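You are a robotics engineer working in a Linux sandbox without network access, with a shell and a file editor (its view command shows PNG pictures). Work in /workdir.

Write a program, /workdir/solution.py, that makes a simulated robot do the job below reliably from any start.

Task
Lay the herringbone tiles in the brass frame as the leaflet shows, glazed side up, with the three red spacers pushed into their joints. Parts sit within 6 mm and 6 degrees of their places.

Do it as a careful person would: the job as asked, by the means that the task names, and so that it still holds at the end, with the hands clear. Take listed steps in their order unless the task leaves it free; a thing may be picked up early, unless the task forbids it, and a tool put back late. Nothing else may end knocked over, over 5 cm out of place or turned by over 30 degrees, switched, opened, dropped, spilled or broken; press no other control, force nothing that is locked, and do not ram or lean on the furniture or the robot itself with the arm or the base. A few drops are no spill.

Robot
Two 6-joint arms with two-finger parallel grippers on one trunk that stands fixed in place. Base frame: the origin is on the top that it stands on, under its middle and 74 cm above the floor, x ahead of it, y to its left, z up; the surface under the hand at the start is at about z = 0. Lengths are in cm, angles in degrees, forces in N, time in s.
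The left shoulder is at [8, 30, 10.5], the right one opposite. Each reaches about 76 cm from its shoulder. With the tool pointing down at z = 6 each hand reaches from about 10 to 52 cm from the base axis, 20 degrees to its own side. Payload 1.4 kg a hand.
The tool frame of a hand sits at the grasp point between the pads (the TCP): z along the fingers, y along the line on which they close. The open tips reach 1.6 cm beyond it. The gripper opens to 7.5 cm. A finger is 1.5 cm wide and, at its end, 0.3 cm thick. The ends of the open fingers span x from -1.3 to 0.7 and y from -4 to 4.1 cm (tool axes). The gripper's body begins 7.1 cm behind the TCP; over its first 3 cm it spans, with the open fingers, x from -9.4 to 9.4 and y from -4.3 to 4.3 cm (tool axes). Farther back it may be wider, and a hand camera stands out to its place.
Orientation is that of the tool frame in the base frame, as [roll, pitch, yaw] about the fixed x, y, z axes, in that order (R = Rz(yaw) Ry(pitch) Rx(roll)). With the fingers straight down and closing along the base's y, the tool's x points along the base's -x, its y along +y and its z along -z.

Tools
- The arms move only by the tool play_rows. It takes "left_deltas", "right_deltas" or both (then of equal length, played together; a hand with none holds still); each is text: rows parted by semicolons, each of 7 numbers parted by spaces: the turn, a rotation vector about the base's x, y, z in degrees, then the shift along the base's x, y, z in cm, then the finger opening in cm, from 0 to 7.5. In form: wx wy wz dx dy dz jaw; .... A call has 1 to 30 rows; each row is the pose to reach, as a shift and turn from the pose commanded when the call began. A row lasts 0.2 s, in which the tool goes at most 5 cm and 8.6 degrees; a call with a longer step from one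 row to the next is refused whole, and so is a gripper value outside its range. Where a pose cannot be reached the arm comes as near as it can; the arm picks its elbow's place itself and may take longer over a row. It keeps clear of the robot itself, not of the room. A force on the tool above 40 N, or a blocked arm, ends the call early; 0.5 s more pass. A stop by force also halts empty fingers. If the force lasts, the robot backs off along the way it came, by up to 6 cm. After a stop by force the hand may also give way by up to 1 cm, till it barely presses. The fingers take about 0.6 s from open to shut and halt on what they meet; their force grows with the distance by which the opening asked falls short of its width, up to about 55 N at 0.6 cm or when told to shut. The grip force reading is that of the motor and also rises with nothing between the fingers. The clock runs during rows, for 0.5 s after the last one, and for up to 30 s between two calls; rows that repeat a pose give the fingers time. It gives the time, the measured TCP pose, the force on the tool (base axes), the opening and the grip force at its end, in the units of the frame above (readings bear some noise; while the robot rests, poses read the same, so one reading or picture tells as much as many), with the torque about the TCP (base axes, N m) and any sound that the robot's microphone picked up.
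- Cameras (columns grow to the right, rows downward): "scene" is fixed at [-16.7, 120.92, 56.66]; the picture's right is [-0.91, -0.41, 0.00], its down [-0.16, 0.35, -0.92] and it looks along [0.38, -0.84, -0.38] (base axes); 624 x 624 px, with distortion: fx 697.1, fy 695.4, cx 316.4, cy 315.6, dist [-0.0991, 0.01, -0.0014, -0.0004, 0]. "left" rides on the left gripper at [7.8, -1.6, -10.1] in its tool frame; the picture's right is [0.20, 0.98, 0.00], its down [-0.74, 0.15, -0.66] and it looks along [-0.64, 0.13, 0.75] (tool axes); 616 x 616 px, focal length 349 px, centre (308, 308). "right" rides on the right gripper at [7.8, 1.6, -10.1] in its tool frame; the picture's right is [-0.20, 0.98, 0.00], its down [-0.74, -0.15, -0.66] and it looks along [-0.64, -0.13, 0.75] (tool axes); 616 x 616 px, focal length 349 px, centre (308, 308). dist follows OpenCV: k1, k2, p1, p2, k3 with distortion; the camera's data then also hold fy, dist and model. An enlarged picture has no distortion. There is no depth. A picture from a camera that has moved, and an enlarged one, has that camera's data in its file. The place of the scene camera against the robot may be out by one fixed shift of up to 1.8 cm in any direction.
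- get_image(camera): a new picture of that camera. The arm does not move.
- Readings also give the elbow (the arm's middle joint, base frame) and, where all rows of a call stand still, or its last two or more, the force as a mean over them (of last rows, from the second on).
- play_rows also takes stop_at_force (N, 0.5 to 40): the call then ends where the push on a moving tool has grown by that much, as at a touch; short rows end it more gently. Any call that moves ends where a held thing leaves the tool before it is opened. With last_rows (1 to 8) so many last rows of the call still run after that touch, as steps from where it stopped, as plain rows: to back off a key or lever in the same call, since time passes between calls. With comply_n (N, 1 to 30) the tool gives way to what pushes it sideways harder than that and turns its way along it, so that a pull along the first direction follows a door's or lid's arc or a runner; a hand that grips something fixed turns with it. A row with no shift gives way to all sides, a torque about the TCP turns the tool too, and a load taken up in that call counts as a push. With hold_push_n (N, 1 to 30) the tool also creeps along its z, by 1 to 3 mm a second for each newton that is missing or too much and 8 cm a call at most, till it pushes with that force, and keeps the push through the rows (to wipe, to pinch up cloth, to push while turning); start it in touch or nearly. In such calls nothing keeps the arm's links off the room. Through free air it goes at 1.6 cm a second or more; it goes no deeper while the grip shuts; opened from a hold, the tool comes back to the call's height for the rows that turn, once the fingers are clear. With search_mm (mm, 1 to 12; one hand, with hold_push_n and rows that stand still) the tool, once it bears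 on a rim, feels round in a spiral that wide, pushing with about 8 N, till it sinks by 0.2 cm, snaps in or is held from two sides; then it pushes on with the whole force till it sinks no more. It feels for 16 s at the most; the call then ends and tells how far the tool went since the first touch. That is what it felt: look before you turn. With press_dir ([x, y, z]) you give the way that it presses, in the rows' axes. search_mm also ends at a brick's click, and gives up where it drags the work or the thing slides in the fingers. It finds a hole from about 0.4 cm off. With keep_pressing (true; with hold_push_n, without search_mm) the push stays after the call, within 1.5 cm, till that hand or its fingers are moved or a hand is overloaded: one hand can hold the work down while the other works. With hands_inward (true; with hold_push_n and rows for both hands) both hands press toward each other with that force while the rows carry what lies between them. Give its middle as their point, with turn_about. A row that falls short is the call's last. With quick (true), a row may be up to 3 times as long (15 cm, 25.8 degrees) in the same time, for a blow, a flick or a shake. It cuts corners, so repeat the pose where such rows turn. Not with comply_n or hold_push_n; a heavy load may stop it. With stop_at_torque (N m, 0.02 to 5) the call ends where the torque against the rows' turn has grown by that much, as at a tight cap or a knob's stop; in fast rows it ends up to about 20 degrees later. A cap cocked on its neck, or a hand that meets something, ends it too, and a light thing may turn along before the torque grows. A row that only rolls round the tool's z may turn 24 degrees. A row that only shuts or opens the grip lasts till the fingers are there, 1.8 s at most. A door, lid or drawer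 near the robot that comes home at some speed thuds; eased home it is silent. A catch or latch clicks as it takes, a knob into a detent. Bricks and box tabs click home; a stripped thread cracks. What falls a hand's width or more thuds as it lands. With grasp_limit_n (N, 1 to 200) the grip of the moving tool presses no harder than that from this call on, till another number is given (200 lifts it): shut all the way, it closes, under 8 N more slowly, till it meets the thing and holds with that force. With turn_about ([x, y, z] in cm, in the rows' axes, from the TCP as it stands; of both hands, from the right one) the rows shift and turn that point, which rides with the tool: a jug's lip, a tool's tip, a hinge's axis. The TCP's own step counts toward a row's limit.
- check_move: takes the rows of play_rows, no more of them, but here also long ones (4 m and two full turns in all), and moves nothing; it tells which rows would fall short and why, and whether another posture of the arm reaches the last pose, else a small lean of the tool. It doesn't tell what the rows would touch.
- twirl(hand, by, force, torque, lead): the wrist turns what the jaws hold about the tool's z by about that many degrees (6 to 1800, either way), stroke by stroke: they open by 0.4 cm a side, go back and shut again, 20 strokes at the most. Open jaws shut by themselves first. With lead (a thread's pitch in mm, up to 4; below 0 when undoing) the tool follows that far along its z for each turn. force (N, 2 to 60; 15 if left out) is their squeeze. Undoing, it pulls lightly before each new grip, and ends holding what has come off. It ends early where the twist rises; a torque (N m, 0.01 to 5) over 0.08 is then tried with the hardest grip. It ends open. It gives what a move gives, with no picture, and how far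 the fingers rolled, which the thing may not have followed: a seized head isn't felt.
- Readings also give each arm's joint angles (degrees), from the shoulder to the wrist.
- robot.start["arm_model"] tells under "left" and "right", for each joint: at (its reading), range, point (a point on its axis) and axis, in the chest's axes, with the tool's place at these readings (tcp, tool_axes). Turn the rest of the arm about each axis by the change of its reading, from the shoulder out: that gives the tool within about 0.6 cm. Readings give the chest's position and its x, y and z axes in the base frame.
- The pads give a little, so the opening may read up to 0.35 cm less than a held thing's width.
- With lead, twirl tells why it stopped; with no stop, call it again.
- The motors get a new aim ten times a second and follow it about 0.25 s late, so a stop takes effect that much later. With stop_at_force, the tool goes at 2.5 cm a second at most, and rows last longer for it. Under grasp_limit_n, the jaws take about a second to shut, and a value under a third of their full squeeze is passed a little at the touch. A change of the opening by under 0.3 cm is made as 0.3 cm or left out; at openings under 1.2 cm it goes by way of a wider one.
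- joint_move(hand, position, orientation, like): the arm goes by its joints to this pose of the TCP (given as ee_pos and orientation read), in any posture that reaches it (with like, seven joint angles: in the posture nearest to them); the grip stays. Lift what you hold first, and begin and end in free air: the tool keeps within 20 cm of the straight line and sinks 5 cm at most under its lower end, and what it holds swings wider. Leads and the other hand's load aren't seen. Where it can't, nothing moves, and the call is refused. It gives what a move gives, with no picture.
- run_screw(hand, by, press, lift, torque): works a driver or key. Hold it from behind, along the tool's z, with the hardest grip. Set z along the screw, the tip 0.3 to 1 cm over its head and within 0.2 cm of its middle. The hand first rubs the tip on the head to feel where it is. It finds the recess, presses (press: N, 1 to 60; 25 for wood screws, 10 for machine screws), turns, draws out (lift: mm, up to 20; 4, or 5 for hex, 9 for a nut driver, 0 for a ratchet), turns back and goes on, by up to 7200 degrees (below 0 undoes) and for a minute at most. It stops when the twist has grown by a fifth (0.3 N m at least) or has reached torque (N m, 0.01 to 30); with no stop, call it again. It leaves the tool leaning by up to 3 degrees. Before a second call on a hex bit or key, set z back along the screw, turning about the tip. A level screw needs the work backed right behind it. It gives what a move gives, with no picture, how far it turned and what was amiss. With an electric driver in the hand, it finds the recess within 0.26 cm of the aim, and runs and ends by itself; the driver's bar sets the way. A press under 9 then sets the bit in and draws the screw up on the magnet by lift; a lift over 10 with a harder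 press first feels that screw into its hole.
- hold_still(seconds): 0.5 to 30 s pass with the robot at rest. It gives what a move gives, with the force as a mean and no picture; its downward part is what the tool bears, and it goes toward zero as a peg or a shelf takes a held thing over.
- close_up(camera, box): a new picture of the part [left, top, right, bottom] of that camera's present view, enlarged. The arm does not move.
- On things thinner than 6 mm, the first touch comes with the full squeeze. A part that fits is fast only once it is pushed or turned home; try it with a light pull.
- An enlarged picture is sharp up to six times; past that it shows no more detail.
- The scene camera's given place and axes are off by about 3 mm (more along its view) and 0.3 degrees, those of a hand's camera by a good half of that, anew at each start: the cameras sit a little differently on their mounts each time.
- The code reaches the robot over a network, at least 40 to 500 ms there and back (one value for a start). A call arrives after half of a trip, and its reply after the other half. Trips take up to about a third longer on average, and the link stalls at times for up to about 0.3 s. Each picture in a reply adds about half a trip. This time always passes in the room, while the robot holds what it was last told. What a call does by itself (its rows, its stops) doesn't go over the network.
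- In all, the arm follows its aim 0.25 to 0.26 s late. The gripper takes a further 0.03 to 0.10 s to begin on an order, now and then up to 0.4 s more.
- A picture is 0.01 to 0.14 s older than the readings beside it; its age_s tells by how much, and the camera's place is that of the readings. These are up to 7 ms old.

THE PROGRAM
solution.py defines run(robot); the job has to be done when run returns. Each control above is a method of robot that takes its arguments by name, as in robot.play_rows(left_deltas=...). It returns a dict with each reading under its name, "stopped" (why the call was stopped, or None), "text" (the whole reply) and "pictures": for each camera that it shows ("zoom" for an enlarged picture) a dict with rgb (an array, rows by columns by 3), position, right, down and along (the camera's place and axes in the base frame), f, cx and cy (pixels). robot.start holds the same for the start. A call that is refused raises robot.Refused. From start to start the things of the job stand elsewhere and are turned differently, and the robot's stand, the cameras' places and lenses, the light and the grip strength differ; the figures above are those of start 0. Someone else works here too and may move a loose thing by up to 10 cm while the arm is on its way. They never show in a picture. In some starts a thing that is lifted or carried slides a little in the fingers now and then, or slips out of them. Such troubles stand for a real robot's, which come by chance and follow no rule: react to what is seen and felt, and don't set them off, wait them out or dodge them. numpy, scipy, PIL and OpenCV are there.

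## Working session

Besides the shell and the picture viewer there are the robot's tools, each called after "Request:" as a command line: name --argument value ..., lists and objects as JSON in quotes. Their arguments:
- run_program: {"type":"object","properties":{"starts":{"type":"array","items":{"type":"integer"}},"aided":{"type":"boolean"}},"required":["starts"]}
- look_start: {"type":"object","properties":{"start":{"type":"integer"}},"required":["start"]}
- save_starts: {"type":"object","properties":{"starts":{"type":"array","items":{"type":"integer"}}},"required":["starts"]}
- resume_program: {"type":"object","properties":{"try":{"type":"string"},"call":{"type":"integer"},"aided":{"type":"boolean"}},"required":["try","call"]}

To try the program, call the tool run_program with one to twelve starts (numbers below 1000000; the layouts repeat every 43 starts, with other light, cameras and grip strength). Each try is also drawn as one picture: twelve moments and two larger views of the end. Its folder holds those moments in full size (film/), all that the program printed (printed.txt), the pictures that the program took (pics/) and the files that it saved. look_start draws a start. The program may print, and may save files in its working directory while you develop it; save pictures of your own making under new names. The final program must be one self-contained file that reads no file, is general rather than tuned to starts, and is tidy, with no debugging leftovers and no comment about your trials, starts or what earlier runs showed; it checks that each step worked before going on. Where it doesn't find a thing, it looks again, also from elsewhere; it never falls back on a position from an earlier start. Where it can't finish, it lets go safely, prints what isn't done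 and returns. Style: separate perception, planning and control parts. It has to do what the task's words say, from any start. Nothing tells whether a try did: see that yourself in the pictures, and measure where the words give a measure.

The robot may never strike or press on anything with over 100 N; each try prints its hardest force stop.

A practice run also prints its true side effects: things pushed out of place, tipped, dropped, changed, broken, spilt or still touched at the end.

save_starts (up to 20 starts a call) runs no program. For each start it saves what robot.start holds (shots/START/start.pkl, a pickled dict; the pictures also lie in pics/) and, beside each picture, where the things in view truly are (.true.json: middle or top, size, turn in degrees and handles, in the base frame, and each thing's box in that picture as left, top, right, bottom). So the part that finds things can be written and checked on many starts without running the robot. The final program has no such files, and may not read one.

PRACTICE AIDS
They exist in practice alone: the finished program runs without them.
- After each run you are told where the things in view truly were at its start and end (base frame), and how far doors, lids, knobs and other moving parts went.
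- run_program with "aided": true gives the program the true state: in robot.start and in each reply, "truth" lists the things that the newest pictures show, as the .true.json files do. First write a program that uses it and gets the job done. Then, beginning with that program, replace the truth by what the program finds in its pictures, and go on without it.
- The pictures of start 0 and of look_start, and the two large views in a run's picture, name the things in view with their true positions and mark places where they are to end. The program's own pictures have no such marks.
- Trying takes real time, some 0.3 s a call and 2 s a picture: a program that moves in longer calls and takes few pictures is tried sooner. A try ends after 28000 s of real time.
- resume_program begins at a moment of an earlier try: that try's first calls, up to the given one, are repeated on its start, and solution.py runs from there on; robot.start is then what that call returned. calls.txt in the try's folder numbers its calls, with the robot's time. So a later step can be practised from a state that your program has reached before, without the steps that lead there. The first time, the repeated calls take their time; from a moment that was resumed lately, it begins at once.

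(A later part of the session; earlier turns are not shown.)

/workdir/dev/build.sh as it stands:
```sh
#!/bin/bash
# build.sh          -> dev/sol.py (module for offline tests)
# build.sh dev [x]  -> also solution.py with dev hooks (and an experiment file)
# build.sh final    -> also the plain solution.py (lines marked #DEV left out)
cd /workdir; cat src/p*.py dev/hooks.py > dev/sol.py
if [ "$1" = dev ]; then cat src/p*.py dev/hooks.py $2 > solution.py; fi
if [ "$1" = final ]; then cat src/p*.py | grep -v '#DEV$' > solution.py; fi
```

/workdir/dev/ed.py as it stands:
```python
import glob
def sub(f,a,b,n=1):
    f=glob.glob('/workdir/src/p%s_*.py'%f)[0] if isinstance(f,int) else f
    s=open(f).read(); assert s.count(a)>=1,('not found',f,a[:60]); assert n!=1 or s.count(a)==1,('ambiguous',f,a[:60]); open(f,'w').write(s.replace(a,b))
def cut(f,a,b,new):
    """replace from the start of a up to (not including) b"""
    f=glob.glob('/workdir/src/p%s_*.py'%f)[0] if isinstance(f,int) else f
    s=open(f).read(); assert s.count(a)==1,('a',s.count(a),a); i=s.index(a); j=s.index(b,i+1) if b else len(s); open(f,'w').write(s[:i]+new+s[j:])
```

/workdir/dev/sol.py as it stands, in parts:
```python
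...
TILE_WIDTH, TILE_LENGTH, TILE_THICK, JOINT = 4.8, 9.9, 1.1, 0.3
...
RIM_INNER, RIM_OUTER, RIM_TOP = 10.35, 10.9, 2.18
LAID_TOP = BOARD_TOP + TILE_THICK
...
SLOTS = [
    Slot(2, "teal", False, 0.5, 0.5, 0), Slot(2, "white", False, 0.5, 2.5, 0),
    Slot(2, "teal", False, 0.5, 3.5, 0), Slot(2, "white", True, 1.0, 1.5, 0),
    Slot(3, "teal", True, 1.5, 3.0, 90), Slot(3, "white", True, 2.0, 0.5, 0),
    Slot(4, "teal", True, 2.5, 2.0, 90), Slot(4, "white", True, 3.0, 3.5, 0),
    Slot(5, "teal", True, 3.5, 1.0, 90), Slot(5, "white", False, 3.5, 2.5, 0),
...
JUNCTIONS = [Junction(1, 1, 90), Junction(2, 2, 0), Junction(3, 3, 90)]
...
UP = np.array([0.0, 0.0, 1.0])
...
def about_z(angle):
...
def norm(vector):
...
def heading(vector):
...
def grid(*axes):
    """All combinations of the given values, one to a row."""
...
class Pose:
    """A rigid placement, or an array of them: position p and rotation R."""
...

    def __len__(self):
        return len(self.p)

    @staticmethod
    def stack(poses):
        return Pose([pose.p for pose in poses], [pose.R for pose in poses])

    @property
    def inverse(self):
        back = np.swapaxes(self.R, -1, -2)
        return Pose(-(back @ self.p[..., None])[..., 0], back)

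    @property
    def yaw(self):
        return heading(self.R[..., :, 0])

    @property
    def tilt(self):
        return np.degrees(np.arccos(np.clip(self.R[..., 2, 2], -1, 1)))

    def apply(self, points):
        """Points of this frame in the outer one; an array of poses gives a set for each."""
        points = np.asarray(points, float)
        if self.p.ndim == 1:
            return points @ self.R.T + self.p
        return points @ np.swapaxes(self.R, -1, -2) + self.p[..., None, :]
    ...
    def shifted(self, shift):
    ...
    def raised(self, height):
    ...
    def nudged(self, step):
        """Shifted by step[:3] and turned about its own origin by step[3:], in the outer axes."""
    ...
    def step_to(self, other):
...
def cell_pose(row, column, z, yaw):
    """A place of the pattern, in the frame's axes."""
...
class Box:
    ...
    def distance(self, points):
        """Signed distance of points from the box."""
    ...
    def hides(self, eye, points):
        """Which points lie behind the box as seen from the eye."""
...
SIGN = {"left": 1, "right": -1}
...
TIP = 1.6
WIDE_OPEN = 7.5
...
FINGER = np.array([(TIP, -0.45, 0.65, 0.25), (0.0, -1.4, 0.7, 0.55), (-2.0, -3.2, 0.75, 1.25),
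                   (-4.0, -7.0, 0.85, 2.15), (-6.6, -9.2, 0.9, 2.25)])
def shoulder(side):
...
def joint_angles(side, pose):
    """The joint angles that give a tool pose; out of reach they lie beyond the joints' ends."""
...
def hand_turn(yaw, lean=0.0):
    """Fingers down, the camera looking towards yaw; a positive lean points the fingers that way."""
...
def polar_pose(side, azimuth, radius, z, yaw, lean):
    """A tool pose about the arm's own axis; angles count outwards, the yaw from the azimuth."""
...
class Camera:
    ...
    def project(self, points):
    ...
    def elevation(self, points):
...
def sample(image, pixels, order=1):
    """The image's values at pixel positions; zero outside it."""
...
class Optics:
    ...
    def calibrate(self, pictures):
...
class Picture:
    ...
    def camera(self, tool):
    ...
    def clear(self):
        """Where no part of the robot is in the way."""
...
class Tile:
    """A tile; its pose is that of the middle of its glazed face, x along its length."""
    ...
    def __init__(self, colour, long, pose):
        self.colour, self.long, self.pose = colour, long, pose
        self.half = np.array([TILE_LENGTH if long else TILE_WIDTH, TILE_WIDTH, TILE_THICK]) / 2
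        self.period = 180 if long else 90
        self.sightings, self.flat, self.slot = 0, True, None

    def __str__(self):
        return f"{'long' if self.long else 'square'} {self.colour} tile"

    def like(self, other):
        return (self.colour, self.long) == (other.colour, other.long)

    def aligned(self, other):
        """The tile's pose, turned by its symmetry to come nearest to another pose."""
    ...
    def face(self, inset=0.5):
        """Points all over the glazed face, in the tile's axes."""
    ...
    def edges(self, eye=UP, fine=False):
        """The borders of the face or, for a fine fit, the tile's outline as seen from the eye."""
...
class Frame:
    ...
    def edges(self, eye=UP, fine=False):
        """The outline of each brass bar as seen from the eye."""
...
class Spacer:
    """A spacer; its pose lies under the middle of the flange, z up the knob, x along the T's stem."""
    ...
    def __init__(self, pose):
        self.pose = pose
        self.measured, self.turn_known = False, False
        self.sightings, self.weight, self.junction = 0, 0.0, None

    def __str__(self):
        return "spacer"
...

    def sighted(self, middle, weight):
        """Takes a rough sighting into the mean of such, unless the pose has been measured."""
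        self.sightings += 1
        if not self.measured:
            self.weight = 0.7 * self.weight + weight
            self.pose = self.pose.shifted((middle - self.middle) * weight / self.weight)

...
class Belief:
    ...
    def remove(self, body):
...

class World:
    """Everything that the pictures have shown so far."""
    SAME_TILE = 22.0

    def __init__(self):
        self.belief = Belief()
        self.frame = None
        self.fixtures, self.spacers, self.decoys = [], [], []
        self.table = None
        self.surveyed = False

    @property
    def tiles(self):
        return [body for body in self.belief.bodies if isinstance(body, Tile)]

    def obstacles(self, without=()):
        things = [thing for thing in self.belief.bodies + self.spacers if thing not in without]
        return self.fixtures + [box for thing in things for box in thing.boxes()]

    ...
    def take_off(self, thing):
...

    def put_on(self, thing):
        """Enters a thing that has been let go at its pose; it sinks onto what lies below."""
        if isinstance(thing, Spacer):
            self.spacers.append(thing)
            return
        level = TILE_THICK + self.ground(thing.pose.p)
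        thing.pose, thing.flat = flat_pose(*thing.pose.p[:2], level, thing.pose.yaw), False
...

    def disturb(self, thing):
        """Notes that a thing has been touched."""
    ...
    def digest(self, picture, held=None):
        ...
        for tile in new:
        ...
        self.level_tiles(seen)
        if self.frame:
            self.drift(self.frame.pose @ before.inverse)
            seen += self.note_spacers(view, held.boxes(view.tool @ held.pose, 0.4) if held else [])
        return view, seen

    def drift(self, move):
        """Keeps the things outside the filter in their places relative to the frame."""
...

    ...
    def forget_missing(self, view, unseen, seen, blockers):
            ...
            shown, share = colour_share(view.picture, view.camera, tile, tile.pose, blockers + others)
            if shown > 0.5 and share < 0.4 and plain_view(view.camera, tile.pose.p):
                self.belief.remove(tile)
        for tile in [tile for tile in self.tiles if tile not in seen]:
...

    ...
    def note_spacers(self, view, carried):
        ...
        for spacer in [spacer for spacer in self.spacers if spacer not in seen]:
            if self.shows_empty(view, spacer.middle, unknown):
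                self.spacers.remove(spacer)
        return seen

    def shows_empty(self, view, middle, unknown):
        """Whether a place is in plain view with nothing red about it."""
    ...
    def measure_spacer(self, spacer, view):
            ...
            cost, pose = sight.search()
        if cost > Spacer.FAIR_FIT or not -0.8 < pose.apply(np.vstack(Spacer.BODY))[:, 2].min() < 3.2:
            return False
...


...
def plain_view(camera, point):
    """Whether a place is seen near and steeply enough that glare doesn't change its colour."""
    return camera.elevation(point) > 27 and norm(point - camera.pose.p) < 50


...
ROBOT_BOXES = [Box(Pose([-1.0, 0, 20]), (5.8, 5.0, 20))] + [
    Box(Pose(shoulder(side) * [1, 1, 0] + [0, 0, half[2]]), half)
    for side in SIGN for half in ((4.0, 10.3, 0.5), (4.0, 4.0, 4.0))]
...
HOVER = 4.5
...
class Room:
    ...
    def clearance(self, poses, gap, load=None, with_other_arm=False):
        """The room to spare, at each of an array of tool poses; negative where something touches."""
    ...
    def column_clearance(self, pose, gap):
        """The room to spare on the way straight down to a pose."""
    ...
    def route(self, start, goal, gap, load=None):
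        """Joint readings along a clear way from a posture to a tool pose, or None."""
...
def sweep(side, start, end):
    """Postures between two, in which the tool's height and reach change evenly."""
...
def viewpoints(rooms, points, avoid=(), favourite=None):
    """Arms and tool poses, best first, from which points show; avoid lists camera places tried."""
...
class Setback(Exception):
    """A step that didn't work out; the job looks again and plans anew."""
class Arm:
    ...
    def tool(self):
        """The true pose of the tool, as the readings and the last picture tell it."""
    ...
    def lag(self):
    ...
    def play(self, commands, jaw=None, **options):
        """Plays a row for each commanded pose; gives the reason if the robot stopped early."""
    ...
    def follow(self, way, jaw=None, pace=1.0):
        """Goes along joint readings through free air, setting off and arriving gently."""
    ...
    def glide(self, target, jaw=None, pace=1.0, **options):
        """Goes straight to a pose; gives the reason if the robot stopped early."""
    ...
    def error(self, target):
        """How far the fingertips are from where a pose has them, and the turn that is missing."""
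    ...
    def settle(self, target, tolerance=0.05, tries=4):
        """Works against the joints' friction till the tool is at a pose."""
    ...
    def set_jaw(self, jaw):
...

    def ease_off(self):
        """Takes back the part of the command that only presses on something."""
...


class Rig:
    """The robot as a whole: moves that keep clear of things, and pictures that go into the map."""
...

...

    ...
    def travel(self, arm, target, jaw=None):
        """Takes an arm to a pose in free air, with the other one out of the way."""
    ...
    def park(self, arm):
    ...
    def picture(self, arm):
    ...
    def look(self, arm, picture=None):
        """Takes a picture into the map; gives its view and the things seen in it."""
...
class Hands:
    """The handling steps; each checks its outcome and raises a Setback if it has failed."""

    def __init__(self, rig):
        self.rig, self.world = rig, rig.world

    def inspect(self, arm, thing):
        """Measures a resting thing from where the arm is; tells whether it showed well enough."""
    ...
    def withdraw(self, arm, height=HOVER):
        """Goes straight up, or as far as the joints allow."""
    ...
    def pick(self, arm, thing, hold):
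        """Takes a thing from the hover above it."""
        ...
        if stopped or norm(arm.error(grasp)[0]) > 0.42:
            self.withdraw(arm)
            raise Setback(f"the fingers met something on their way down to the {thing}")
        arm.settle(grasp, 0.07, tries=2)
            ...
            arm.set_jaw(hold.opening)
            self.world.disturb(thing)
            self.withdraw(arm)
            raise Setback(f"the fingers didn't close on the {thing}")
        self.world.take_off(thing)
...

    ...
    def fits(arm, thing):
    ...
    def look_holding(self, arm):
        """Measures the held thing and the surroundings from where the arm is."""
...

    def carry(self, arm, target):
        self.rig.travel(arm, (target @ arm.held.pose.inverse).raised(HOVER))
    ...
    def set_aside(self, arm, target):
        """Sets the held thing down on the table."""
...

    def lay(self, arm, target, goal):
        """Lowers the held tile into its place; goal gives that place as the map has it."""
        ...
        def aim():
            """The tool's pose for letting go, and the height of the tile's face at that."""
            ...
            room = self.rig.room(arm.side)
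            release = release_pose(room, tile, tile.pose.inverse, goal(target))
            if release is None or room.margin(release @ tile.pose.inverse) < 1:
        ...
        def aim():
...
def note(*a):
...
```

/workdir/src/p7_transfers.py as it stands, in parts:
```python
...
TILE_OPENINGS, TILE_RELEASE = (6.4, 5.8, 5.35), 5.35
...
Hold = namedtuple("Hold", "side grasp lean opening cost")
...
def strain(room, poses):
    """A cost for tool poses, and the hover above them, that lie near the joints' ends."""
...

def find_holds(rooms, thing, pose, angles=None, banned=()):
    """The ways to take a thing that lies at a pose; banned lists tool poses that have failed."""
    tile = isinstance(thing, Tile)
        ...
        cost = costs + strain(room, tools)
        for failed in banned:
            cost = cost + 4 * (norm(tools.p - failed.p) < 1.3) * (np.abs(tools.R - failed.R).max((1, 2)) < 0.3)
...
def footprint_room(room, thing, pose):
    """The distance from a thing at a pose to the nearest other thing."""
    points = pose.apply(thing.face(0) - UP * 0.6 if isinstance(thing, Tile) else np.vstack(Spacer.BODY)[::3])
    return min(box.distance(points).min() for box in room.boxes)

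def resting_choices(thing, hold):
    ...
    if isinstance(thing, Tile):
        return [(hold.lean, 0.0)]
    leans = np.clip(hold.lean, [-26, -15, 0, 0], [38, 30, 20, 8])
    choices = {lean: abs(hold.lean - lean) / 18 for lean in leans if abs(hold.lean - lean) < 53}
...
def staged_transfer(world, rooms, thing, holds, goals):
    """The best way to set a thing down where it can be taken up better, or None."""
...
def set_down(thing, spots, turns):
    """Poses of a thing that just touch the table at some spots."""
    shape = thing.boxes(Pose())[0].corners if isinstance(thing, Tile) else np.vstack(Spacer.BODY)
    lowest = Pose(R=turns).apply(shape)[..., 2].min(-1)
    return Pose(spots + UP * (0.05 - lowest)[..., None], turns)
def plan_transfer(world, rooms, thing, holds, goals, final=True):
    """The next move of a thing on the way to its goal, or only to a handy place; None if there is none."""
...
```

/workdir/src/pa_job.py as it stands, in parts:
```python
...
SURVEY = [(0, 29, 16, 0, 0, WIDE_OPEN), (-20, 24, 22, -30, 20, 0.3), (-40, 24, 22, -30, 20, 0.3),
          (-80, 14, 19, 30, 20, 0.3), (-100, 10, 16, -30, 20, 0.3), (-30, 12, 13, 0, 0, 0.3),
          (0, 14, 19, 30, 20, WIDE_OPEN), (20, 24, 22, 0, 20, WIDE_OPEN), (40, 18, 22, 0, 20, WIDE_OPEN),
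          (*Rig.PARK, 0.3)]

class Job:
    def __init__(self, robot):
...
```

```bash
cd /workdir/dev; cat > e.py <<'EOF'
from ed import *
# ---- world: coverage
sub(5,'''

class World:''','''TABLE_CELLS = grid(np.arange(-9, 67, 3.0), np.arange(-75, 76, 3.0), [1.0])
TABLE_CELLS = TABLE_CELLS[norm(np.abs(TABLE_CELLS[:, :2]) - shoulder("left")[:2]) < 64]


class World:''')
sub(5,'''        self.surveyed = False

''','''        self.surveyed = False
        self.unseen = np.ones(len(TABLE_CELLS), bool)
        self.lost_at = None

''')
sub(5,'''    def obstacles(self, without=()):''','''    @property
    def things(self):
        return self.tiles + self.spacers

    def obstacles(self, without=()):''')
sub(5,'''    def put_on(self, thing):''','''    def lose(self, thing, point):
        """Notes that a thing is no longer where it was, but likely near a point."""
        self.take_off(thing)
        self.lost_at = point
        self.unseen |= norm(TABLE_CELLS[:, :2] - point[:2]) < 15

    def put_on(self, thing):''')
sub(5,'''        if self.frame:
            self.drift(''','''        if self.frame:
            self.note_coverage(view, blockers)
            self.drift(''')
sub(5,'''    def drift(self, move):''','''    def note_coverage(self, view, blockers):
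        around = TABLE_CELLS[:, None] + grid([-3.5, 0, 3.5], [-3.5, 0, 3.5], [0])
        pixels, depth = view.camera.project(around)
        shown = (sample(view.picture.clear.astype(np.uint8), pixels, 0) * (depth > 2)).all(1)
        for box in blockers:
            shown &= ~box.hides(view.camera.pose.p, TABLE_CELLS + UP)
        self.unseen &= ~(shown & plain_view(view.camera, TABLE_CELLS))

    def drift(self, move):''')
sub(5,'''            if shown > 0.5 and share < 0.4 and plain_view(view.camera, tile.pose.p):
                self.belief.remove(tile)''','''            if shown > 0.5 and share < 0.4 and plain_view(view.camera, tile.pose.p):
                self.lose(tile, tile.pose.p)''')
sub(5,'''            if self.shows_empty(view, spacer.middle, unknown):
                self.spacers.remove(spacer)''','''            if self.shows_empty(view, spacer.middle, unknown):
                self.lose(spacer, spacer.middle)''')
sub(5,'''    return camera.elevation(point) > 27 and norm(point - camera.pose.p) < 50''','''    return (camera.elevation(point) > 27) & (norm(point - camera.pose.p) < 50)''')
sub(2,'''        self.sightings, self.flat, self.slot = 0, True, None
''','''        self.sightings, self.flat, self.slot = 0, True, None
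        self.failed_grasps, self.nudges = [], 0
''')
sub(2,'''    def like(self, other):''','''    @property
    def middle(self):
        return self.pose.p

    @property
    def hull(self):
        """Points all round the tile, in its own axes."""
        rim = self.edges().points * [1, 1, 0]
        return np.vstack([rim[::2], self.face(0) - UP * TILE_THICK, grid([-1, 1], [-1, 1], [0]) * self.half])

    def like(self, other):''')
sub(3,'''        self.sightings, self.weight, self.junction = 0, 0.0, None
''','''        self.sightings, self.weight, self.junction = 0, 0.0, None
        self.failed_grasps, self.nudges = [], 0
''')
sub(3,'''    def sighted(self''','''    @property
    def hull(self):
        return np.vstack(self.BODY)

    def sighted(self''')
sub(5,'pose.apply(np.vstack(Spacer.BODY))','pose.apply(spacer.hull)')
# ---- planning
sub(7,'''    points = pose.apply(thing.face(0) - UP * 0.6 if isinstance(thing, Tile) else np.vstack(Spacer.BODY)[::3])
    return min(box.distance(points).min() for box in room.boxes)''','''    points = pose.apply(thing.hull)
    return np.min([box.distance(points).min(-1) for box in room.boxes], 0)''')
sub(7,'''    shape = thing.boxes(Pose())[0].corners if isinstance(thing, Tile) else np.vstack(Spacer.BODY)
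    lowest = Pose(R=turns).apply(shape)[..., 2].min(-1)''','''    lowest = Pose(R=turns).apply(thing.hull)[..., 2].min(-1)''')
sub(7,'''        return [(hold.lean, 0.0)]
''','''        return [(np.clip(hold.lean, -22, 40), 0.0)]
''')
sub(7,'def find_holds(rooms, thing, pose, angles=None, banned=()):\n    """The ways to take a thing that lies at a pose; banned lists tool poses that have failed."""','def find_holds(rooms, thing, pose, angles=None):\n    """The ways to take a thing that lies at a pose; with the arms\' angles, near ones cost less."""')
sub(7,'for failed in banned:','for failed in thing.failed_grasps:')
open('/workdir/src/p7_transfers.py','a').write('''

def present_hold(side, thing):
    """The hold on a thing whose pose is given in the tool's axes."""
    grasp = thing.pose.inverse
    return Hold(side, grasp, np.degrees(np.arctan2(-grasp.R[2, 0], -grasp.R[2, 2])), None, 0.0)


# ======================================================================================
# Planning: sliding a tile under the fingertips, and fitting parts into their gaps
# ======================================================================================

SLIDE_OPENING = 2.0
# Touch is the tool's pose in the tile's axes; the target is the tile's pose at the end.
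Slide = namedtuple("Slide", "side touch target cost")


def touches(side, tile):
    """Tool poses with both fingertips on a tile's face, in the tile's axes, and their costs."""
    x, y, turn, lean = grid([0, -2, 2, -3.3, 3.3] if tile.long else [0, -0.9, 0.9], [0, -0.9, 0.9],
                            [0, -25, 25, -60, 60, -90, 90], [0, 14, 26, 36, 44]).T
    turns = hand_turn(heading(tile.pose.p - shoulder(side)) + turn - tile.pose.yaw, lean)
    corners = Pose(R=turns).apply(grid(FINGER[0, 1:3], [0], [TIP]))
    lowest = np.where((lean > 0)[:, None], corners[np.arange(len(x)), corners[:, :, 2].argmin(1)], corners.mean(1))
    return Pose(np.stack([x, y, 0 * x], 1) - lowest, turns), np.hypot(x, y) / 2 + np.abs(turn) / 100 + lean / 30


def plan_slide(rooms, tile, targets, costs):
    """The best way to slide a tile to one of some poses, or None."""
    options = []
    for side, room in rooms.items():
        touch, cost = touches(side, tile)
        cost = cost + strain(room, tile.pose @ touch)
        usable = np.flatnonzero(np.isfinite(cost))
        options += [Slide(side, touch[k], target, cost[k] + extra + more) for target, extra in zip(targets, costs)
                    for k, more in zip(usable, strain(room, target @ touch[usable])) if np.isfinite(more)]
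    for slide in sorted(options, key=lambda option: option.cost)[:300]:
        start, end = tile.pose @ slide.touch, slide.target @ slide.touch
        way = Pose.stack([start.nudged(share * start.step_to(end)).raised(0.15) for share in np.linspace(0, 1, 5)])
        room = rooms[slide.side]
        if room.clearance(way, SLIDE_OPENING).min() > 0 and room.column_clearance(way[0], SLIDE_OPENING) > 0:
            return slide
    return None


def plan_fetch(rooms, tile):
    """A slide that brings a tile which can't be grasped nearer and into the open, or None."""
    room = rooms["left"]
    way, length = grid(np.arange(0, 360, 20), [2.5, 5, 8, 11]).T
    shifts = about_z(way)[:, :, 0] * length[:, None]
    start = footprint_room(room, tile, tile.pose)
    passing = np.min([footprint_room(room, tile, tile.pose.shifted(shifts * share))
                      for share in np.linspace(0.125, 1, 8)], 0)

    def drawback(poses):
        reach = np.min([norm((poses.p - shoulder(side))[..., :2]) for side in SIGN], 0)
        return np.maximum(np.abs(reach - 31) - 10, 0) + 2 * np.maximum(2.5 - footprint_room(room, tile, poses), 0)

    targets = tile.pose.shifted(shifts)
    gain = drawback(tile.pose) - drawback(targets)
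    useful = np.flatnonzero((passing > min(start - 0.05, 0.4)) & (gain > 0.8))
    useful = useful[np.argsort(-gain[useful])[:12]]
    return plan_slide(rooms, tile, targets[useful], length[useful] / 10 - gain[useful]) if len(useful) else None


def centred(pose, points, boxes, gap):
    """The pose near a given one at which some points best keep a gap from boxes all round."""
    def moved(step):
        return pose.nudged(np.array([step[0], step[1], 0, 0, 0, step[2]]))

    def misfit(step):
        placed = moved(step).apply(points)
        return np.concatenate([np.maximum(gap - box.distance(placed), 0) for box in near] + [step * [0.4, 0.4, 0.05]])

    near = [box for box in boxes if box.distance(pose.apply(points)).min() < 1]
    return moved(least_squares(misfit, np.zeros(3), bounds=([-0.3, -0.3, -3], [0.3, 0.3, 3]), diff_step=1e-3).x)


class Panel:
    """The pattern in the frame: the parts' places, and which parts lie in them."""
    SHIFT, TURN = 0.52, 5.2

    def __init__(self, world):
        self.world = world

    def nominal(self, place):
        return self.world.frame.pose @ cell_pose(place.row, place.column, LAID_TOP, place.yaw)

    def goal(self, place):
        """A part's pose, set midway between its neighbours as they lie."""
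        laid = {tile.slot: tile for tile in self.world.tiles if tile.slot}
        boxes = [box for slot in SLOTS if slot != place
                 for box in (laid.get(slot) or Tile(slot.colour, slot.long, self.nominal(slot))).boxes()]
        if isinstance(place, Junction):
            points = np.vstack([grid([0], [-0.9, -0.6, 0.6, 0.9], [-0.4]), grid([0.6, 0.9], [0], [-0.4])])
        else:
            points = Tile(place.colour, place.long, None).edges().points[1::3] * [1, 1, 0] - UP * 0.6
        return centred(self.nominal(place), points, boxes + self.world.frame.boxes()[:4], JOINT + 0.1)

    def goals(self, place):
        """The poses that a part's symmetry makes equal to its goal."""
        period = 360 if isinstance(place, Junction) else 180 if place.long else 90
        goal = self.goal(place)
        return [goal @ Pose(R=about_z(yaw)) for yaw in np.arange(0.0, 360, period)]

    def offset(self, thing, place):
        """The step from a place to a part, in the place's axes."""
        nominal = self.nominal(place)
        return Pose().step_to(nominal.inverse @ (thing.aligned(nominal) if isinstance(thing, Tile) else thing.pose))

    def near(self, thing, place, shift, turn):
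        if isinstance(thing, Tile) != isinstance(place, Slot) or (isinstance(thing, Tile) and not thing.like(place)):
            return False
        offset = self.offset(thing, place)
        return norm(offset[:2]) < shift and abs(offset[5]) < turn

    def take_stock(self):
        """Notes for each part the place in which it lies."""
        for tile in self.world.tiles:
            lies_flat = tile.flat and abs(tile.pose.p[2] - LAID_TOP) < 0.2
            tile.slot = next((slot for slot in SLOTS if lies_flat and self.near(tile, slot, self.SHIFT, self.TURN)), None)
        for spacer in self.world.spacers:
            stands = spacer.measured and spacer.pose.tilt < 12 and spacer.pose.p[2] < LAID_TOP + Spacer.BLADE - 0.2
            spacer.junction = next((junction for junction in JUNCTIONS
                                    if stands and self.near(spacer, junction, 0.7, 20)), None)

    def empty(self, places):
        taken = [tile.slot for tile in self.world.tiles] + [spacer.junction for spacer in self.world.spacers]
        return [place for place in places if place not in taken]

    def crooked(self, tile):
        """Whether a laid tile takes up so much of a joint that its neighbour may not fit."""
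        step = Pose().step_to(self.goal(tile.slot).inverse @ tile.aligned(self.nominal(tile.slot)))
        return (np.abs(step[:2]) + np.radians(abs(step[5])) * tile.half[1::-1]).max() > 0.27

    def over_frame(self, thing):
        local = self.world.frame.pose.local(thing.pose.apply(thing.hull))
        return np.abs(local[:, :2]).max(1).min() < RIM_OUTER + 0.6

    def missing(self):
        """The kinds of parts of which the map has too few."""
        kinds = [str(Tile(slot.colour, slot.long, None)) for slot in SLOTS] + ["spacer"] * len(JUNCTIONS)
        known = [str(thing) for thing in self.world.things]
        return sorted({kind for kind in kinds if known.count(kind) < kinds.count(kind)})
''')
# ---- hands
sub(9,'''            self.withdraw(arm)
            raise Setback(f"the fingers met''','''            thing.failed_grasps.append(grasp)
            self.world.disturb(thing)
            raise Setback(f"the fingers met''')
sub(9,'''            self.world.disturb(thing)
            self.withdraw(arm)
            raise Setback(f"the fingers didn't''','''            thing.failed_grasps.append(grasp)
            self.world.disturb(thing)
            raise Setback(f"the fingers didn't''')
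sub(9,'''    def lay(self, arm, target, goal):''','''    def slide(self, arm, tile, touch, goal):
        """Slides a tile under the fingertips, from the hover above it; goal gives its aim."""
        arm.glide((tile.pose @ touch).raised(0.9), SLIDE_OPENING)
        if tile not in self.rig.look(arm)[1]:
            raise Setback(f"the {tile} doesn't show under the fingers")
        arm.settle((tile.pose @ touch).raised(0.5), 0.15, tries=2)
        arm.glide(tile.pose @ touch, pace=0.5)
        arm.push(-UP * self.SLIDE_PRESS)
        note("slide: down", arm.error(tile.pose @ touch), arm.lag[:3], arm.force)  #DEV
        for _ in range(5):
            step = tile.aligned(goal()).step_to(goal()) * [1, 1, 0, 0, 0, 1]
            note("slide", step, arm.lag[:3], arm.force, tile.pose.p)  #DEV
            if (norm(step[:2]) < 0.09 and abs(step[5]) < 1) or norm(arm.lag[:2]) > 1.8:
                break
            grip = arm.tool.inverse @ tile.pose
            move = arm.tool.step_to(tile.pose.nudged(step) @ grip.inverse)
            arm.push(move[:3], move[3:])
            tile.pose = tile.pose.nudged(tile.pose.step_to(arm.tool @ grip) * [1, 1, 0, 0, 0, 1])
            self.world.disturb(tile)
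            if tile not in self.rig.look(arm)[1]:
                break
        arm.ease_off()
        self.withdraw(arm)
        self.world.disturb(tile)

    def lay(self, arm, target, goal):''')
sub(9,'''    """The handling steps; each checks its outcome and raises a Setback if it has failed."""
''','''    """The handling steps; each checks its outcome and raises a Setback if it has failed."""
    SLIDE_PRESS = 0.8
''')
cut(8,'    def ease_off(self)','class Rig','''    def push(self, shift, turn=(0.0, 0.0, 0.0)):
        """Moves the command slowly by a step, whatever the tool does."""
        step = np.r_[shift, turn]
        count = min(int(max(norm(shift) / 0.6, norm(turn) / 3)) + 1, 29)
        shares = np.r_[np.linspace(0, 1, count + 1)[1:], 1]
        if stopped := self.play([self.command.nudged(share * step) for share in shares]):
            raise Setback(f"the {self.side} arm stopped ({stopped})")

    def ease_off(self):
        """Takes back the part of the command that only presses on something."""
        if norm(self.lag[:3]) > 0.45:
            self.push(*(-self.lag * (1 - 0.2 / norm(self.lag[:3]))).reshape(2, 3))


''')
cut('/workdir/src/pa_job.py','class Job:',None,'''class Scout:
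    """Looking: the first survey, a closer look at a thing, and the search for missing ones."""

    def __init__(self, rig, hands):
        self.rig, self.hands, self.world = rig, hands, rig.world

    def survey(self):
        """Maps the table from a round of viewpoints; tells whether the frame was found."""
        def visit(arm, stop):
            arm.follow(sweep(arm.side, arm.q, joint_angles(arm.side, polar_pose(arm.side, *stop[:5]))), stop[5])

        for stop in (SURVEY[0], SURVEY[-1]):
            visit(self.rig.arms["right"], stop)
        pictures = []
        for arm in self.rig.arms.values():
            for stop in SURVEY:
                visit(arm, stop)
                pictures.append(self.rig.picture(arm))
            arm.optics.calibrate(pictures[-len(SURVEY):])
            arm.parked = True
        return self.world.survey(pictures)

    def go_to_view(self, points, eyes):
        """Takes an arm to where it sees some points, away from the camera places in eyes."""
        favourite = next((side for side, arm in self.rig.arms.items() if not arm.parked), None)
        for side, pose in itertools.islice(viewpoints(self.rig.rooms(), points, eyes, favourite), 4):
            arm = self.rig.arms[side]
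            if self.rig.room(side).route(arm.q, pose, WIDE_OPEN) is not None:
                eyes.append((pose @ arm.optics.mount).p)
                self.rig.travel(arm, pose, WIDE_OPEN)
                return arm
        return None

    def look_at(self, thing):
        """Measures a thing from up to a few viewpoints; it leaves the map if that fails."""
        eyes = []
        while len(eyes) < 3 and thing in self.world.things:
            points = (thing.pose.apply(thing.face(0)) if isinstance(thing, Tile)
                      else thing.middle + grid(*[[-1.3, 1.3]] * 3))
            arm = self.go_to_view(points, eyes)
            if arm is None:
                break
            if self.hands.inspect(arm, thing):
                return
        if thing in self.world.things:
            self.world.lose(thing, thing.middle)
            self.world.decoys += [thing.middle] * isinstance(thing, Spacer)
        raise Setback(f"the {thing} doesn't show where it was")

    def search(self):
        """Looks at one more part of the table; tells whether there was one left."""
        world = self.world
        for box in world.fixtures + ROBOT_BOXES:
            world.unseen &= box.distance(TABLE_CELLS) > 1.5
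        cells = TABLE_CELLS[world.unseen]
        if not len(cells):
            return False
        around = norm(cells[:, None] - cells) < 7
        start = world.frame.pose.p if world.lost_at is None else world.lost_at
        chosen = around[np.argmin(norm(cells - start) - 0.7 * around.sum(1))]
        world.unseen[np.flatnonzero(world.unseen)[chosen]] = False
        if arm := self.go_to_view(cells[chosen], []):
            self.rig.look(arm)
        note("search", cells[chosen].mean(0), arm and arm.side, world.unseen.sum())  #DEV
        return True


class Job:
    """Decides from the map what is to be done next, till the panel is complete."""
    MOST_STEPS, MOST_SETBACKS = 220, 45

    def __init__(self, robot):
        self.world = World()
        self.rig = Rig(robot, self.world)
        self.hands = Hands(self.rig)
        self.scout = Scout(self.rig, self.hands)
        self.panel = Panel(self.world)
        self.searches = 0

    def run(self):
        if not self.scout.survey():
            print("Not done: the brass frame wasn't found.")
            return
        done, setbacks = False, 0
        for _ in range(self.MOST_STEPS):
            try:
                done = self.step()
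            except Setback as setback:
                note("SETBACK", setback)  #DEV
                setbacks += 1
                self.recover()
            if done or setbacks > self.MOST_SETBACKS:
                break
        for arm in self.rig.arms.values():
            self.rig.park(arm)

    def step(self):
        """Does the next thing that the panel needs; tells whether nothing is left to do."""
        panel = self.panel
        panel.take_stock()
        slots, junctions = panel.empty(SLOTS), panel.empty(JUNCTIONS)
        if holding := [arm for arm in self.rig.arms.values() if arm.held]:
            self.put_away(holding[0])
        elif panel.missing() and self.scout.search():
            pass
        elif crooked := [tile for tile in self.world.tiles if tile.nudges < 3 and self.place_to_nudge(tile)]:
            self.nudge(crooked[0])
        elif slots:
            self.fill(slots[0])
        elif junctions:
            self.fill(junctions[0])
        else:
            return True
        return False

    def recover(self):
        """Gets the hands off the table after a setback, and notes what has left their grip."""
        for arm in self.rig.arms.values():
            try:
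                if arm.held:
                    arm.set_jaw(0.0)
                if arm.held and not self.hands.fits(arm, arm.held):
                    self.hands.abandon(arm)
                if arm.tool.p[2] < 7:
                    arm.ease_off()
                    self.hands.withdraw(arm)
            except Setback:
                continue

    def place_to_nudge(self, tile):
        """The place in which a tile lies crooked, or which it has just missed."""
        if tile.slot:
            return tile.slot if self.panel.crooked(tile) else None
        return next((slot for slot in self.panel.empty(SLOTS)[:1] if self.panel.near(tile, slot, 2.0, 15)), None)

    def nudge(self, tile):
        slot = self.place_to_nudge(tile)
        tile.nudges += 1
        goal = min(self.panel.goals(slot), key=lambda goal: norm(tile.pose.step_to(goal)[3:]))
        target = tile.pose.nudged(tile.pose.step_to(goal) * [1, 1, 0, 0, 0, 1])
        slide = plan_slide(self.rig.rooms([tile]), tile, [target], [0.0])
        note("nudge", tile, self.panel.offset(tile, slot), slide and slide.cost)  #DEV
        if slide is None:
            raise Setback(f"the {tile} can't be reached to set it straight")
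        self.slide(tile, slide, lambda: self.panel.goal(slot))

    def slide(self, tile, slide, goal):
        arm = self.rig.arms[slide.side]
        self.rig.travel(arm, (tile.pose @ slide.touch).raised(HOVER), WIDE_OPEN)
        before = tile.pose
        if not self.hands.inspect(arm, tile):
            self.scout.look_at(tile)
        elif norm(tile.pose.p - before.p) < 1.0:
            self.hands.slide(arm, tile, slide.touch, goal)
            self.check(arm, tile)

    def check(self, arm, thing):
        """Measures a thing that has just been let go."""
        if not self.hands.inspect(arm, thing):
            self.scout.look_at(thing)

    def loose(self):
        return [thing for thing in self.world.things if not (thing.slot if isinstance(thing, Tile) else thing.junction)]

    def place_for(self, thing):
        """The first empty place that a thing would suit."""
        places = [slot for slot in SLOTS if thing.like(slot)] if isinstance(thing, Tile) else JUNCTIONS
        return (self.panel.empty(places) or places)[0]

    def fill(self, place):
        """Makes one move towards filling a place, clearing the frame of stray things first."""
        suited = [thing for thing in self.loose() if self.place_for(thing) == place]
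        strays = [thing for thing in self.loose() if self.panel.over_frame(thing)]
        if strays:
            stray = max(strays, key=lambda thing: thing.middle[2])
            self.advance(stray, stray in suited and len(strays) == 1)
        elif suited:
            self.advance(min(suited, key=self.effort), True)
        elif self.searches < 2:
            self.searches += 1
            self.world.unseen[:], self.world.decoys = True, []
        else:
            raise Setback(f"not found: {', '.join(self.panel.missing())}")

    def effort(self, thing):
        if isinstance(thing, Spacer):
            return 3 * len(thing.failed_grasps) + norm(thing.middle - self.world.frame.pose.p) / 10 + 9 / thing.sightings
        plan = self.plan(thing, True)
        return (plan.cost if plan else 40) + 10 * len(self.resting_on(thing)) + 6 / thing.sightings

    def resting_on(self, thing):
        """The loose things that lie on a tile or lean on it."""
        if isinstance(thing, Spacer):
            return []
        box = thing.boxes()[0]
        return [other for other in self.loose() if other is not thing
                and box.distance(other.pose.apply(other.hull)).min() < (0.15 if isinstance(other, Tile) or other.measured else 0.6)
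                and (isinstance(other, Spacer) or other.pose.p[2] > thing.pose.p[2] + 0.25)]

    def plan(self, thing, final):
        rooms = self.rig.rooms([thing])
        holds = find_holds(rooms, thing, thing.pose, self.rig.angles)
        return plan_transfer(self.world, rooms, thing, holds, self.panel.goals(self.place_for(thing)), final)

    def advance(self, thing, final, helped=()):
        """Makes one move of a thing, or of another one that hinders it."""
        if isinstance(thing, Spacer) and not thing.measured:
            self.scout.look_at(thing)
        elif burdens := [other for other in self.resting_on(thing) if other not in helped]:
            self.advance(burdens[0], False, (*helped, thing))
        elif plan := self.plan(thing, final):
            self.transfer(thing, plan, final)
        elif isinstance(thing, Tile) and (slide := plan_fetch(self.rig.rooms([thing]), thing)):
            note("fetch", thing, thing.pose.p, slide.target.p, slide.cost)  #DEV
            self.slide(thing, slide, lambda: slide.target)
        else:
            others = [other for other in self.loose() if other is not thing and other not in helped
                      and norm(other.middle - thing.middle) < 14]
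            if not others:
                thing.failed_grasps.append(thing.pose)
                raise Setback(f"no way to take the {thing}")
            self.advance(min(others, key=lambda other: norm(other.middle - thing.middle)), False, (*helped, thing))

    def transfer(self, thing, plan, final):
        """Takes a thing up, after a last look from above it, and carries out the plan for it."""
        for _ in range(4):
            arm = self.rig.arms[plan.hold.side]
            self.rig.travel(arm, (thing.pose @ plan.hold.grasp).raised(HOVER), WIDE_OPEN)
            if not self.hands.inspect(arm, thing):
                self.scout.look_at(thing)
            if self.resting_on(thing) or not (plan := self.plan(thing, final)):
                return
            note("plan", thing, thing.pose.p, round(thing.pose.tilt), plan.hold.side, plan.hold[2:], plan.final, plan.target.p, round(plan.cost, 1))  #DEV
            shift, turn = arm.error((thing.pose @ plan.hold.grasp).raised(HOVER))
            if plan.hold.side == arm.side and norm(shift) < 2.5 and norm(turn) < 16:
                break
        else:
            thing.failed_grasps.append(thing.pose @ plan.hold.grasp)
            raise Setback(f"the {thing} couldn't be approached")
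        place = self.place_for(thing)
        self.hands.pick(arm, thing, plan.hold)
        if plan.final:
            fit = self.hands.lay if isinstance(thing, Tile) else self.hands.insert
            fit(arm, plan.target, lambda: min(self.panel.goals(place), key=lambda goal: norm(goal.step_to(plan.target)[3:])))
        else:
            self.hands.set_aside(arm, plan.target)
        self.check(arm, thing)
        note("PLACED" if plan.final else "staged", thing, self.panel.offset(thing, place) if plan.final else (thing.pose.p, thing.pose.tilt))  #DEV

    def put_away(self, arm):
        """Sets down a thing that is still in the hand after a setback."""
        thing = arm.held
        self.hands.look_holding(arm)
        plan = staged_transfer(self.world, self.rig.rooms(), thing, [present_hold(arm.side, thing)],
                               self.panel.goals(self.place_for(thing)))
        if plan is None:
            raise Setback(f"there is no place for the {thing}")
        self.hands.set_aside(arm, plan.target)
        self.check(arm, thing)


def run(robot):
    Job(robot).run()
''')
sub(9,'goal(target)','goal()',n=2)
sub(9,'''    def carry(self''','''    def abandon(self, arm):
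        """Opens the fingers after the held thing has got away from them."""
        self.world.lose(arm.held, arm.tool.p)
        arm.held = None
        arm.set_jaw(TILE_RELEASE)

    def carry(self''')
EOF
python e.py; ./build.sh dev; python -c "import sol"
```

```text
(no output)
```

Request:
run_program --starts '[4,8]' --aided true

```text
start 4: the program ran to its end; ended at 1004 s after 804 calls; force stops 0; side effects: none; picture: runs/013_start4/film.png
truly, at the start (base frame, cm): long teal tile middle [11.5, 50.2, 0.6], turned 145.0 degrees; long teal tile middle [28.1, 61.1, 0.6], turned -82.0 degrees; long teal tile middle [17.6, 66.6, 0.6], turned -86.0 degrees; square teal tile middle [30.9, 41.9, 0.6], turned 157.0 degrees; square teal tile middle [37.1, 59.2, 0.6], turned -64.0 degrees; long white tile middle [31.2, 1.4, 0.6], turned -98.0 degrees; long white tile middle [4.8, 12.9, 0.6], turned 33.0 degrees; long white tile middle [24.7, -12.9, 0.6], turned -17.0 degrees; square white tile middle [40.1, -2.1, 0.6], turned 100.0 degrees; square white tile middle [36.9, -11.7, 0.6], turned -74.0 degrees; red tile spacer middle [48.0, 58.9, 1.4], turned 23.0 degrees; red tile spacer middle [21.1, 47.4, 1.2], turned -54.0 degrees; red tile spacer middle [9.2, 46.2, 1.2], turned -131.0 degrees; leaflet middle [59.5, 12.9, 13.3], turned -88.0 degrees; thinset carton middle [62.0, 66.0, 7.0], turned -82.0 degrees
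truly, at the end (base frame, cm): long teal tile middle [27.6, 20.2, 1.8], turned -90.0 degrees; long teal tile middle [32.7, 15.0, 1.8], turned 89.0 degrees; long teal tile middle [17.6, 67.0, 0.6], turned -91.0 degrees; square teal tile middle [37.6, 27.6, 1.8], turned 89.0 degrees; square teal tile middle [37.6, 12.2, 1.8], turned 90.0 degrees; long white tile middle [35.2, 22.5, 1.8], turned -1.0 degrees; long white tile middle [4.8, 12.9, 0.6], turned 33.0 degrees; long white tile middle [30.1, 27.6, 1.8], turned 0.0 degrees; square white tile middle [37.8, 17.1, 1.8], turned 92.0 degrees; square white tile middle [36.9, -11.7, 0.6], turned -74.0 degrees; red tile spacer middle [48.0, 58.9, 1.4], turned 23.0 degrees; red tile spacer middle [21.1, 47.4, 1.2], turned -54.0 degrees
^^^^^^^^^^^^^^^^^^^^^^^^^^^^^^^^^^^^^^^^^^^^^^^^^^^^^^^^^^^^^^^^^^^^^^^^^^^^^^^
  File "solution.py", line 2123, in move
    arm.follow(way, jaw, 0.75 if arm.held else 1.0)
    ~~~~~~~~~~^^^^^^^^^^^^^^^^^^^^^^^^^^^^^^^^^^^^^
  File "solution.py", line 2047, in follow
    raise Setback(f"the {self.side} arm stopped on its way ({stopped})")
<run_path>.Setback: the left arm stopped on its way (None)

calls 804 pictures 279 cpu 87

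start 8: the program ran to its end; ended at 1999 s after 1464 calls; force stops 0; side effects: none; picture: runs/013_start8/film.png
truly, at the start (base frame, cm): long teal tile middle [18.5, 11.9, 0.6], turned 16.0 degrees; long teal tile middle [38.4, 18.6, 0.6], turned 5.0 degrees; long teal tile middle [31.1, 32.0, 0.6], turned -86.0 degrees; square teal tile middle [46.2, 35.8, 0.6], turned -152.0 degrees; square teal tile middle [42.6, 27.2, 0.6], turned -26.0 degrees; long white tile middle [11.8, -5.1, 0.6], turned -80.0 degrees; long white tile middle [21.6, -37.7, 0.6], turned -12.0 degrees; long white tile middle [47.5, -39.7, 0.6], turned -90.0 degrees; square white tile middle [36.3, -42.9, 0.6], turned -21.0 degrees; square white tile middle [47.0, -24.0, 0.6], turned -159.0 degrees; red tile spacer middle [57.1, 22.2, 1.4], turned 34.0 degrees; red tile spacer middle [27.5, 42.4, 1.2], turned 69.0 degrees; red tile spacer middle [39.8, 11.8, 1.2], turned -116.0 degrees; thinset carton middle [67.0, 41.0, 7.0], turned -82.0 degrees; leaflet middle [63.6, -8.8, 13.3], turned -91.0 degrees
truly, at the end (base frame, cm): long teal tile middle [27.4, -0.1, 1.8], turned 90.0 degrees; long teal tile middle [37.6, -10.1, 1.8], turned -90.0 degrees; long teal tile middle [32.4, -5.1, 1.8], turned -88.0 degrees; square teal tile middle [42.5, -12.6, 1.8], turned 180.0 degrees; long white tile middle [30.1, -12.8, 1.8], turned 180.0 degrees; long white tile middle [35.0, 2.6, 1.8], turned 3.0 degrees; long white tile middle [40.2, -2.5, 1.8], turned 0.0 degrees; square white tile middle [42.8, -7.5, 1.8], turned -89.0 degrees; square white tile middle [27.5, -7.7, 1.8], turned -90.0 degrees; red tile spacer middle [30.0, -10.3, 3.0], turned 0.0 degrees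; red tile spacer middle [35.0, -5.0, 3.0], turned -88.0 degrees; red tile spacer middle [40.3, 0.2, 3.0], turned -1.0 degrees; toe kick clip middle [14.6, 79.9, 1.2], turned -84.0 degrees; toe kick clip middle [5.1, 80.0, 1.2], turned -90.0 degrees
calls 1464 pictures 429 cpu 158
```

```bash
cd /workdir; wc -l src/*.py dev/*.py; cat dev/build.sh; cat dev/hooks.py
```

```text
    40 src/p0_head.py
   288 src/p1_geometry.py
   490 src/p2_pictures.py
   237 src/p3_shapes.py
    97 src/p4_belief.py
   350 src/p5_world.py
   138 src/p6_clearance.py
   324 src/p7_transfers.py
   184 src/p8_control.py
   218 src/p9_hands.py
   275 src/pa_job.py
    12 dev/calls.py
    19 dev/col.py
    44 dev/cov.py
    31 dev/cov2.py
    43 dev/ds.py
   556 dev/e.py
     8 dev/ed.py
    82 dev/fit0.py
    37 dev/fit1.py
    35 dev/hooks.py
    53 dev/kin.py
    22 dev/kin0.py
    10 dev/lag.py
    19 dev/lg.py
    11 dev/mont.py
    24 dev/ov.py
    18 dev/plot.py
    43 dev/rp.py
    13 dev/show.py
  2676 dev/sol.py
    63 dev/spfit.py
    56 dev/synth.py
     6 dev/t1.py
    18 dev/t2.py
    26 dev/t3.py
    13 dev/t4.py
    13 dev/t5.py
     7 dev/t6.py
    17 dev/t7.py
    10 dev/t8.py
    14 dev/t9.py
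    17 dev/truth.py
    29 dev/x1.py
    12 dev/x2.py
    10 dev/x3.py
     3 dev/x4.py
    43 dev/xlib.py
  6754 total
#!/bin/bash
# build.sh          -> dev/sol.py (module for offline tests)
# build.sh dev [x]  -> also solution.py with dev hooks (and an experiment file)
# build.sh final    -> also the plain solution.py (lines marked #DEV left out)
cd /workdir; cat src/p*.py dev/hooks.py > dev/sol.py
if [ "$1" = dev ]; then cat src/p*.py dev/hooks.py $2 > solution.py; fi
if [ "$1" = final ]; then cat src/p*.py | grep -v '#DEV$' > solution.py; fi


# ---- development hooks ----
import pickle as _pickle, traceback as _traceback, time as _time
np.set_printoptions(precision=2, suppress=True, linewidth=220)
_LOG, _NOTES = [], []
def note(*a):
    line = "[%d p%d] " % (len(_LOG), sum(l[0] in ("get_image", "close_up") for l in _LOG)) + " ".join(
        " ".join(str(np.round(v, 2)) for v in x) if isinstance(x, tuple) else str(x) for x in a)
    _NOTES.append(line)
    if globals().get("VERBOSE"): print(line)
def _strip(r):
    r = {k: v for k, v in r.items() if k != "text"}
    if "pictures" in r: r["pictures"] = {c: {k: v for k, v in p.items() if k != "rgb"} for c, p in r["pictures"].items()}
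    return r
class _Logged:
    def __init__(self, robot):
        self.robot, self.start, self.Refused = robot, robot.start, robot.Refused
    def __getattr__(self, name):
        def call(**kw):
            try: r = getattr(self.robot, name)(**kw)
            except self.Refused as e:
                _LOG.append((name, kw, {"refused": str(e)})); note("REFUSED", e); raise
            _LOG.append((name, kw, _strip(r)))
            return r
        return call
_run = run
def run(robot):
    t = _time.process_time()
    try: globals().get("experiment", _run)(_Logged(robot))
    except Exception: note("CRASH", _traceback.format_exc()[-1500:]); print(_NOTES[-1][-400:])
    finally:
        if "truth" in robot.start: _Logged(robot).get_image(camera="scene")
        _pickle.dump((_strip(robot.start), _LOG), open("log.pkl", "wb")); open("notes.txt", "w").write("\n".join(_NOTES) + "\n")
        print("calls", len(_LOG), "pictures", sum(l[0] in ("get_image", "close_up") for l in _LOG), "cpu", round(_time.process_time() - t))
```

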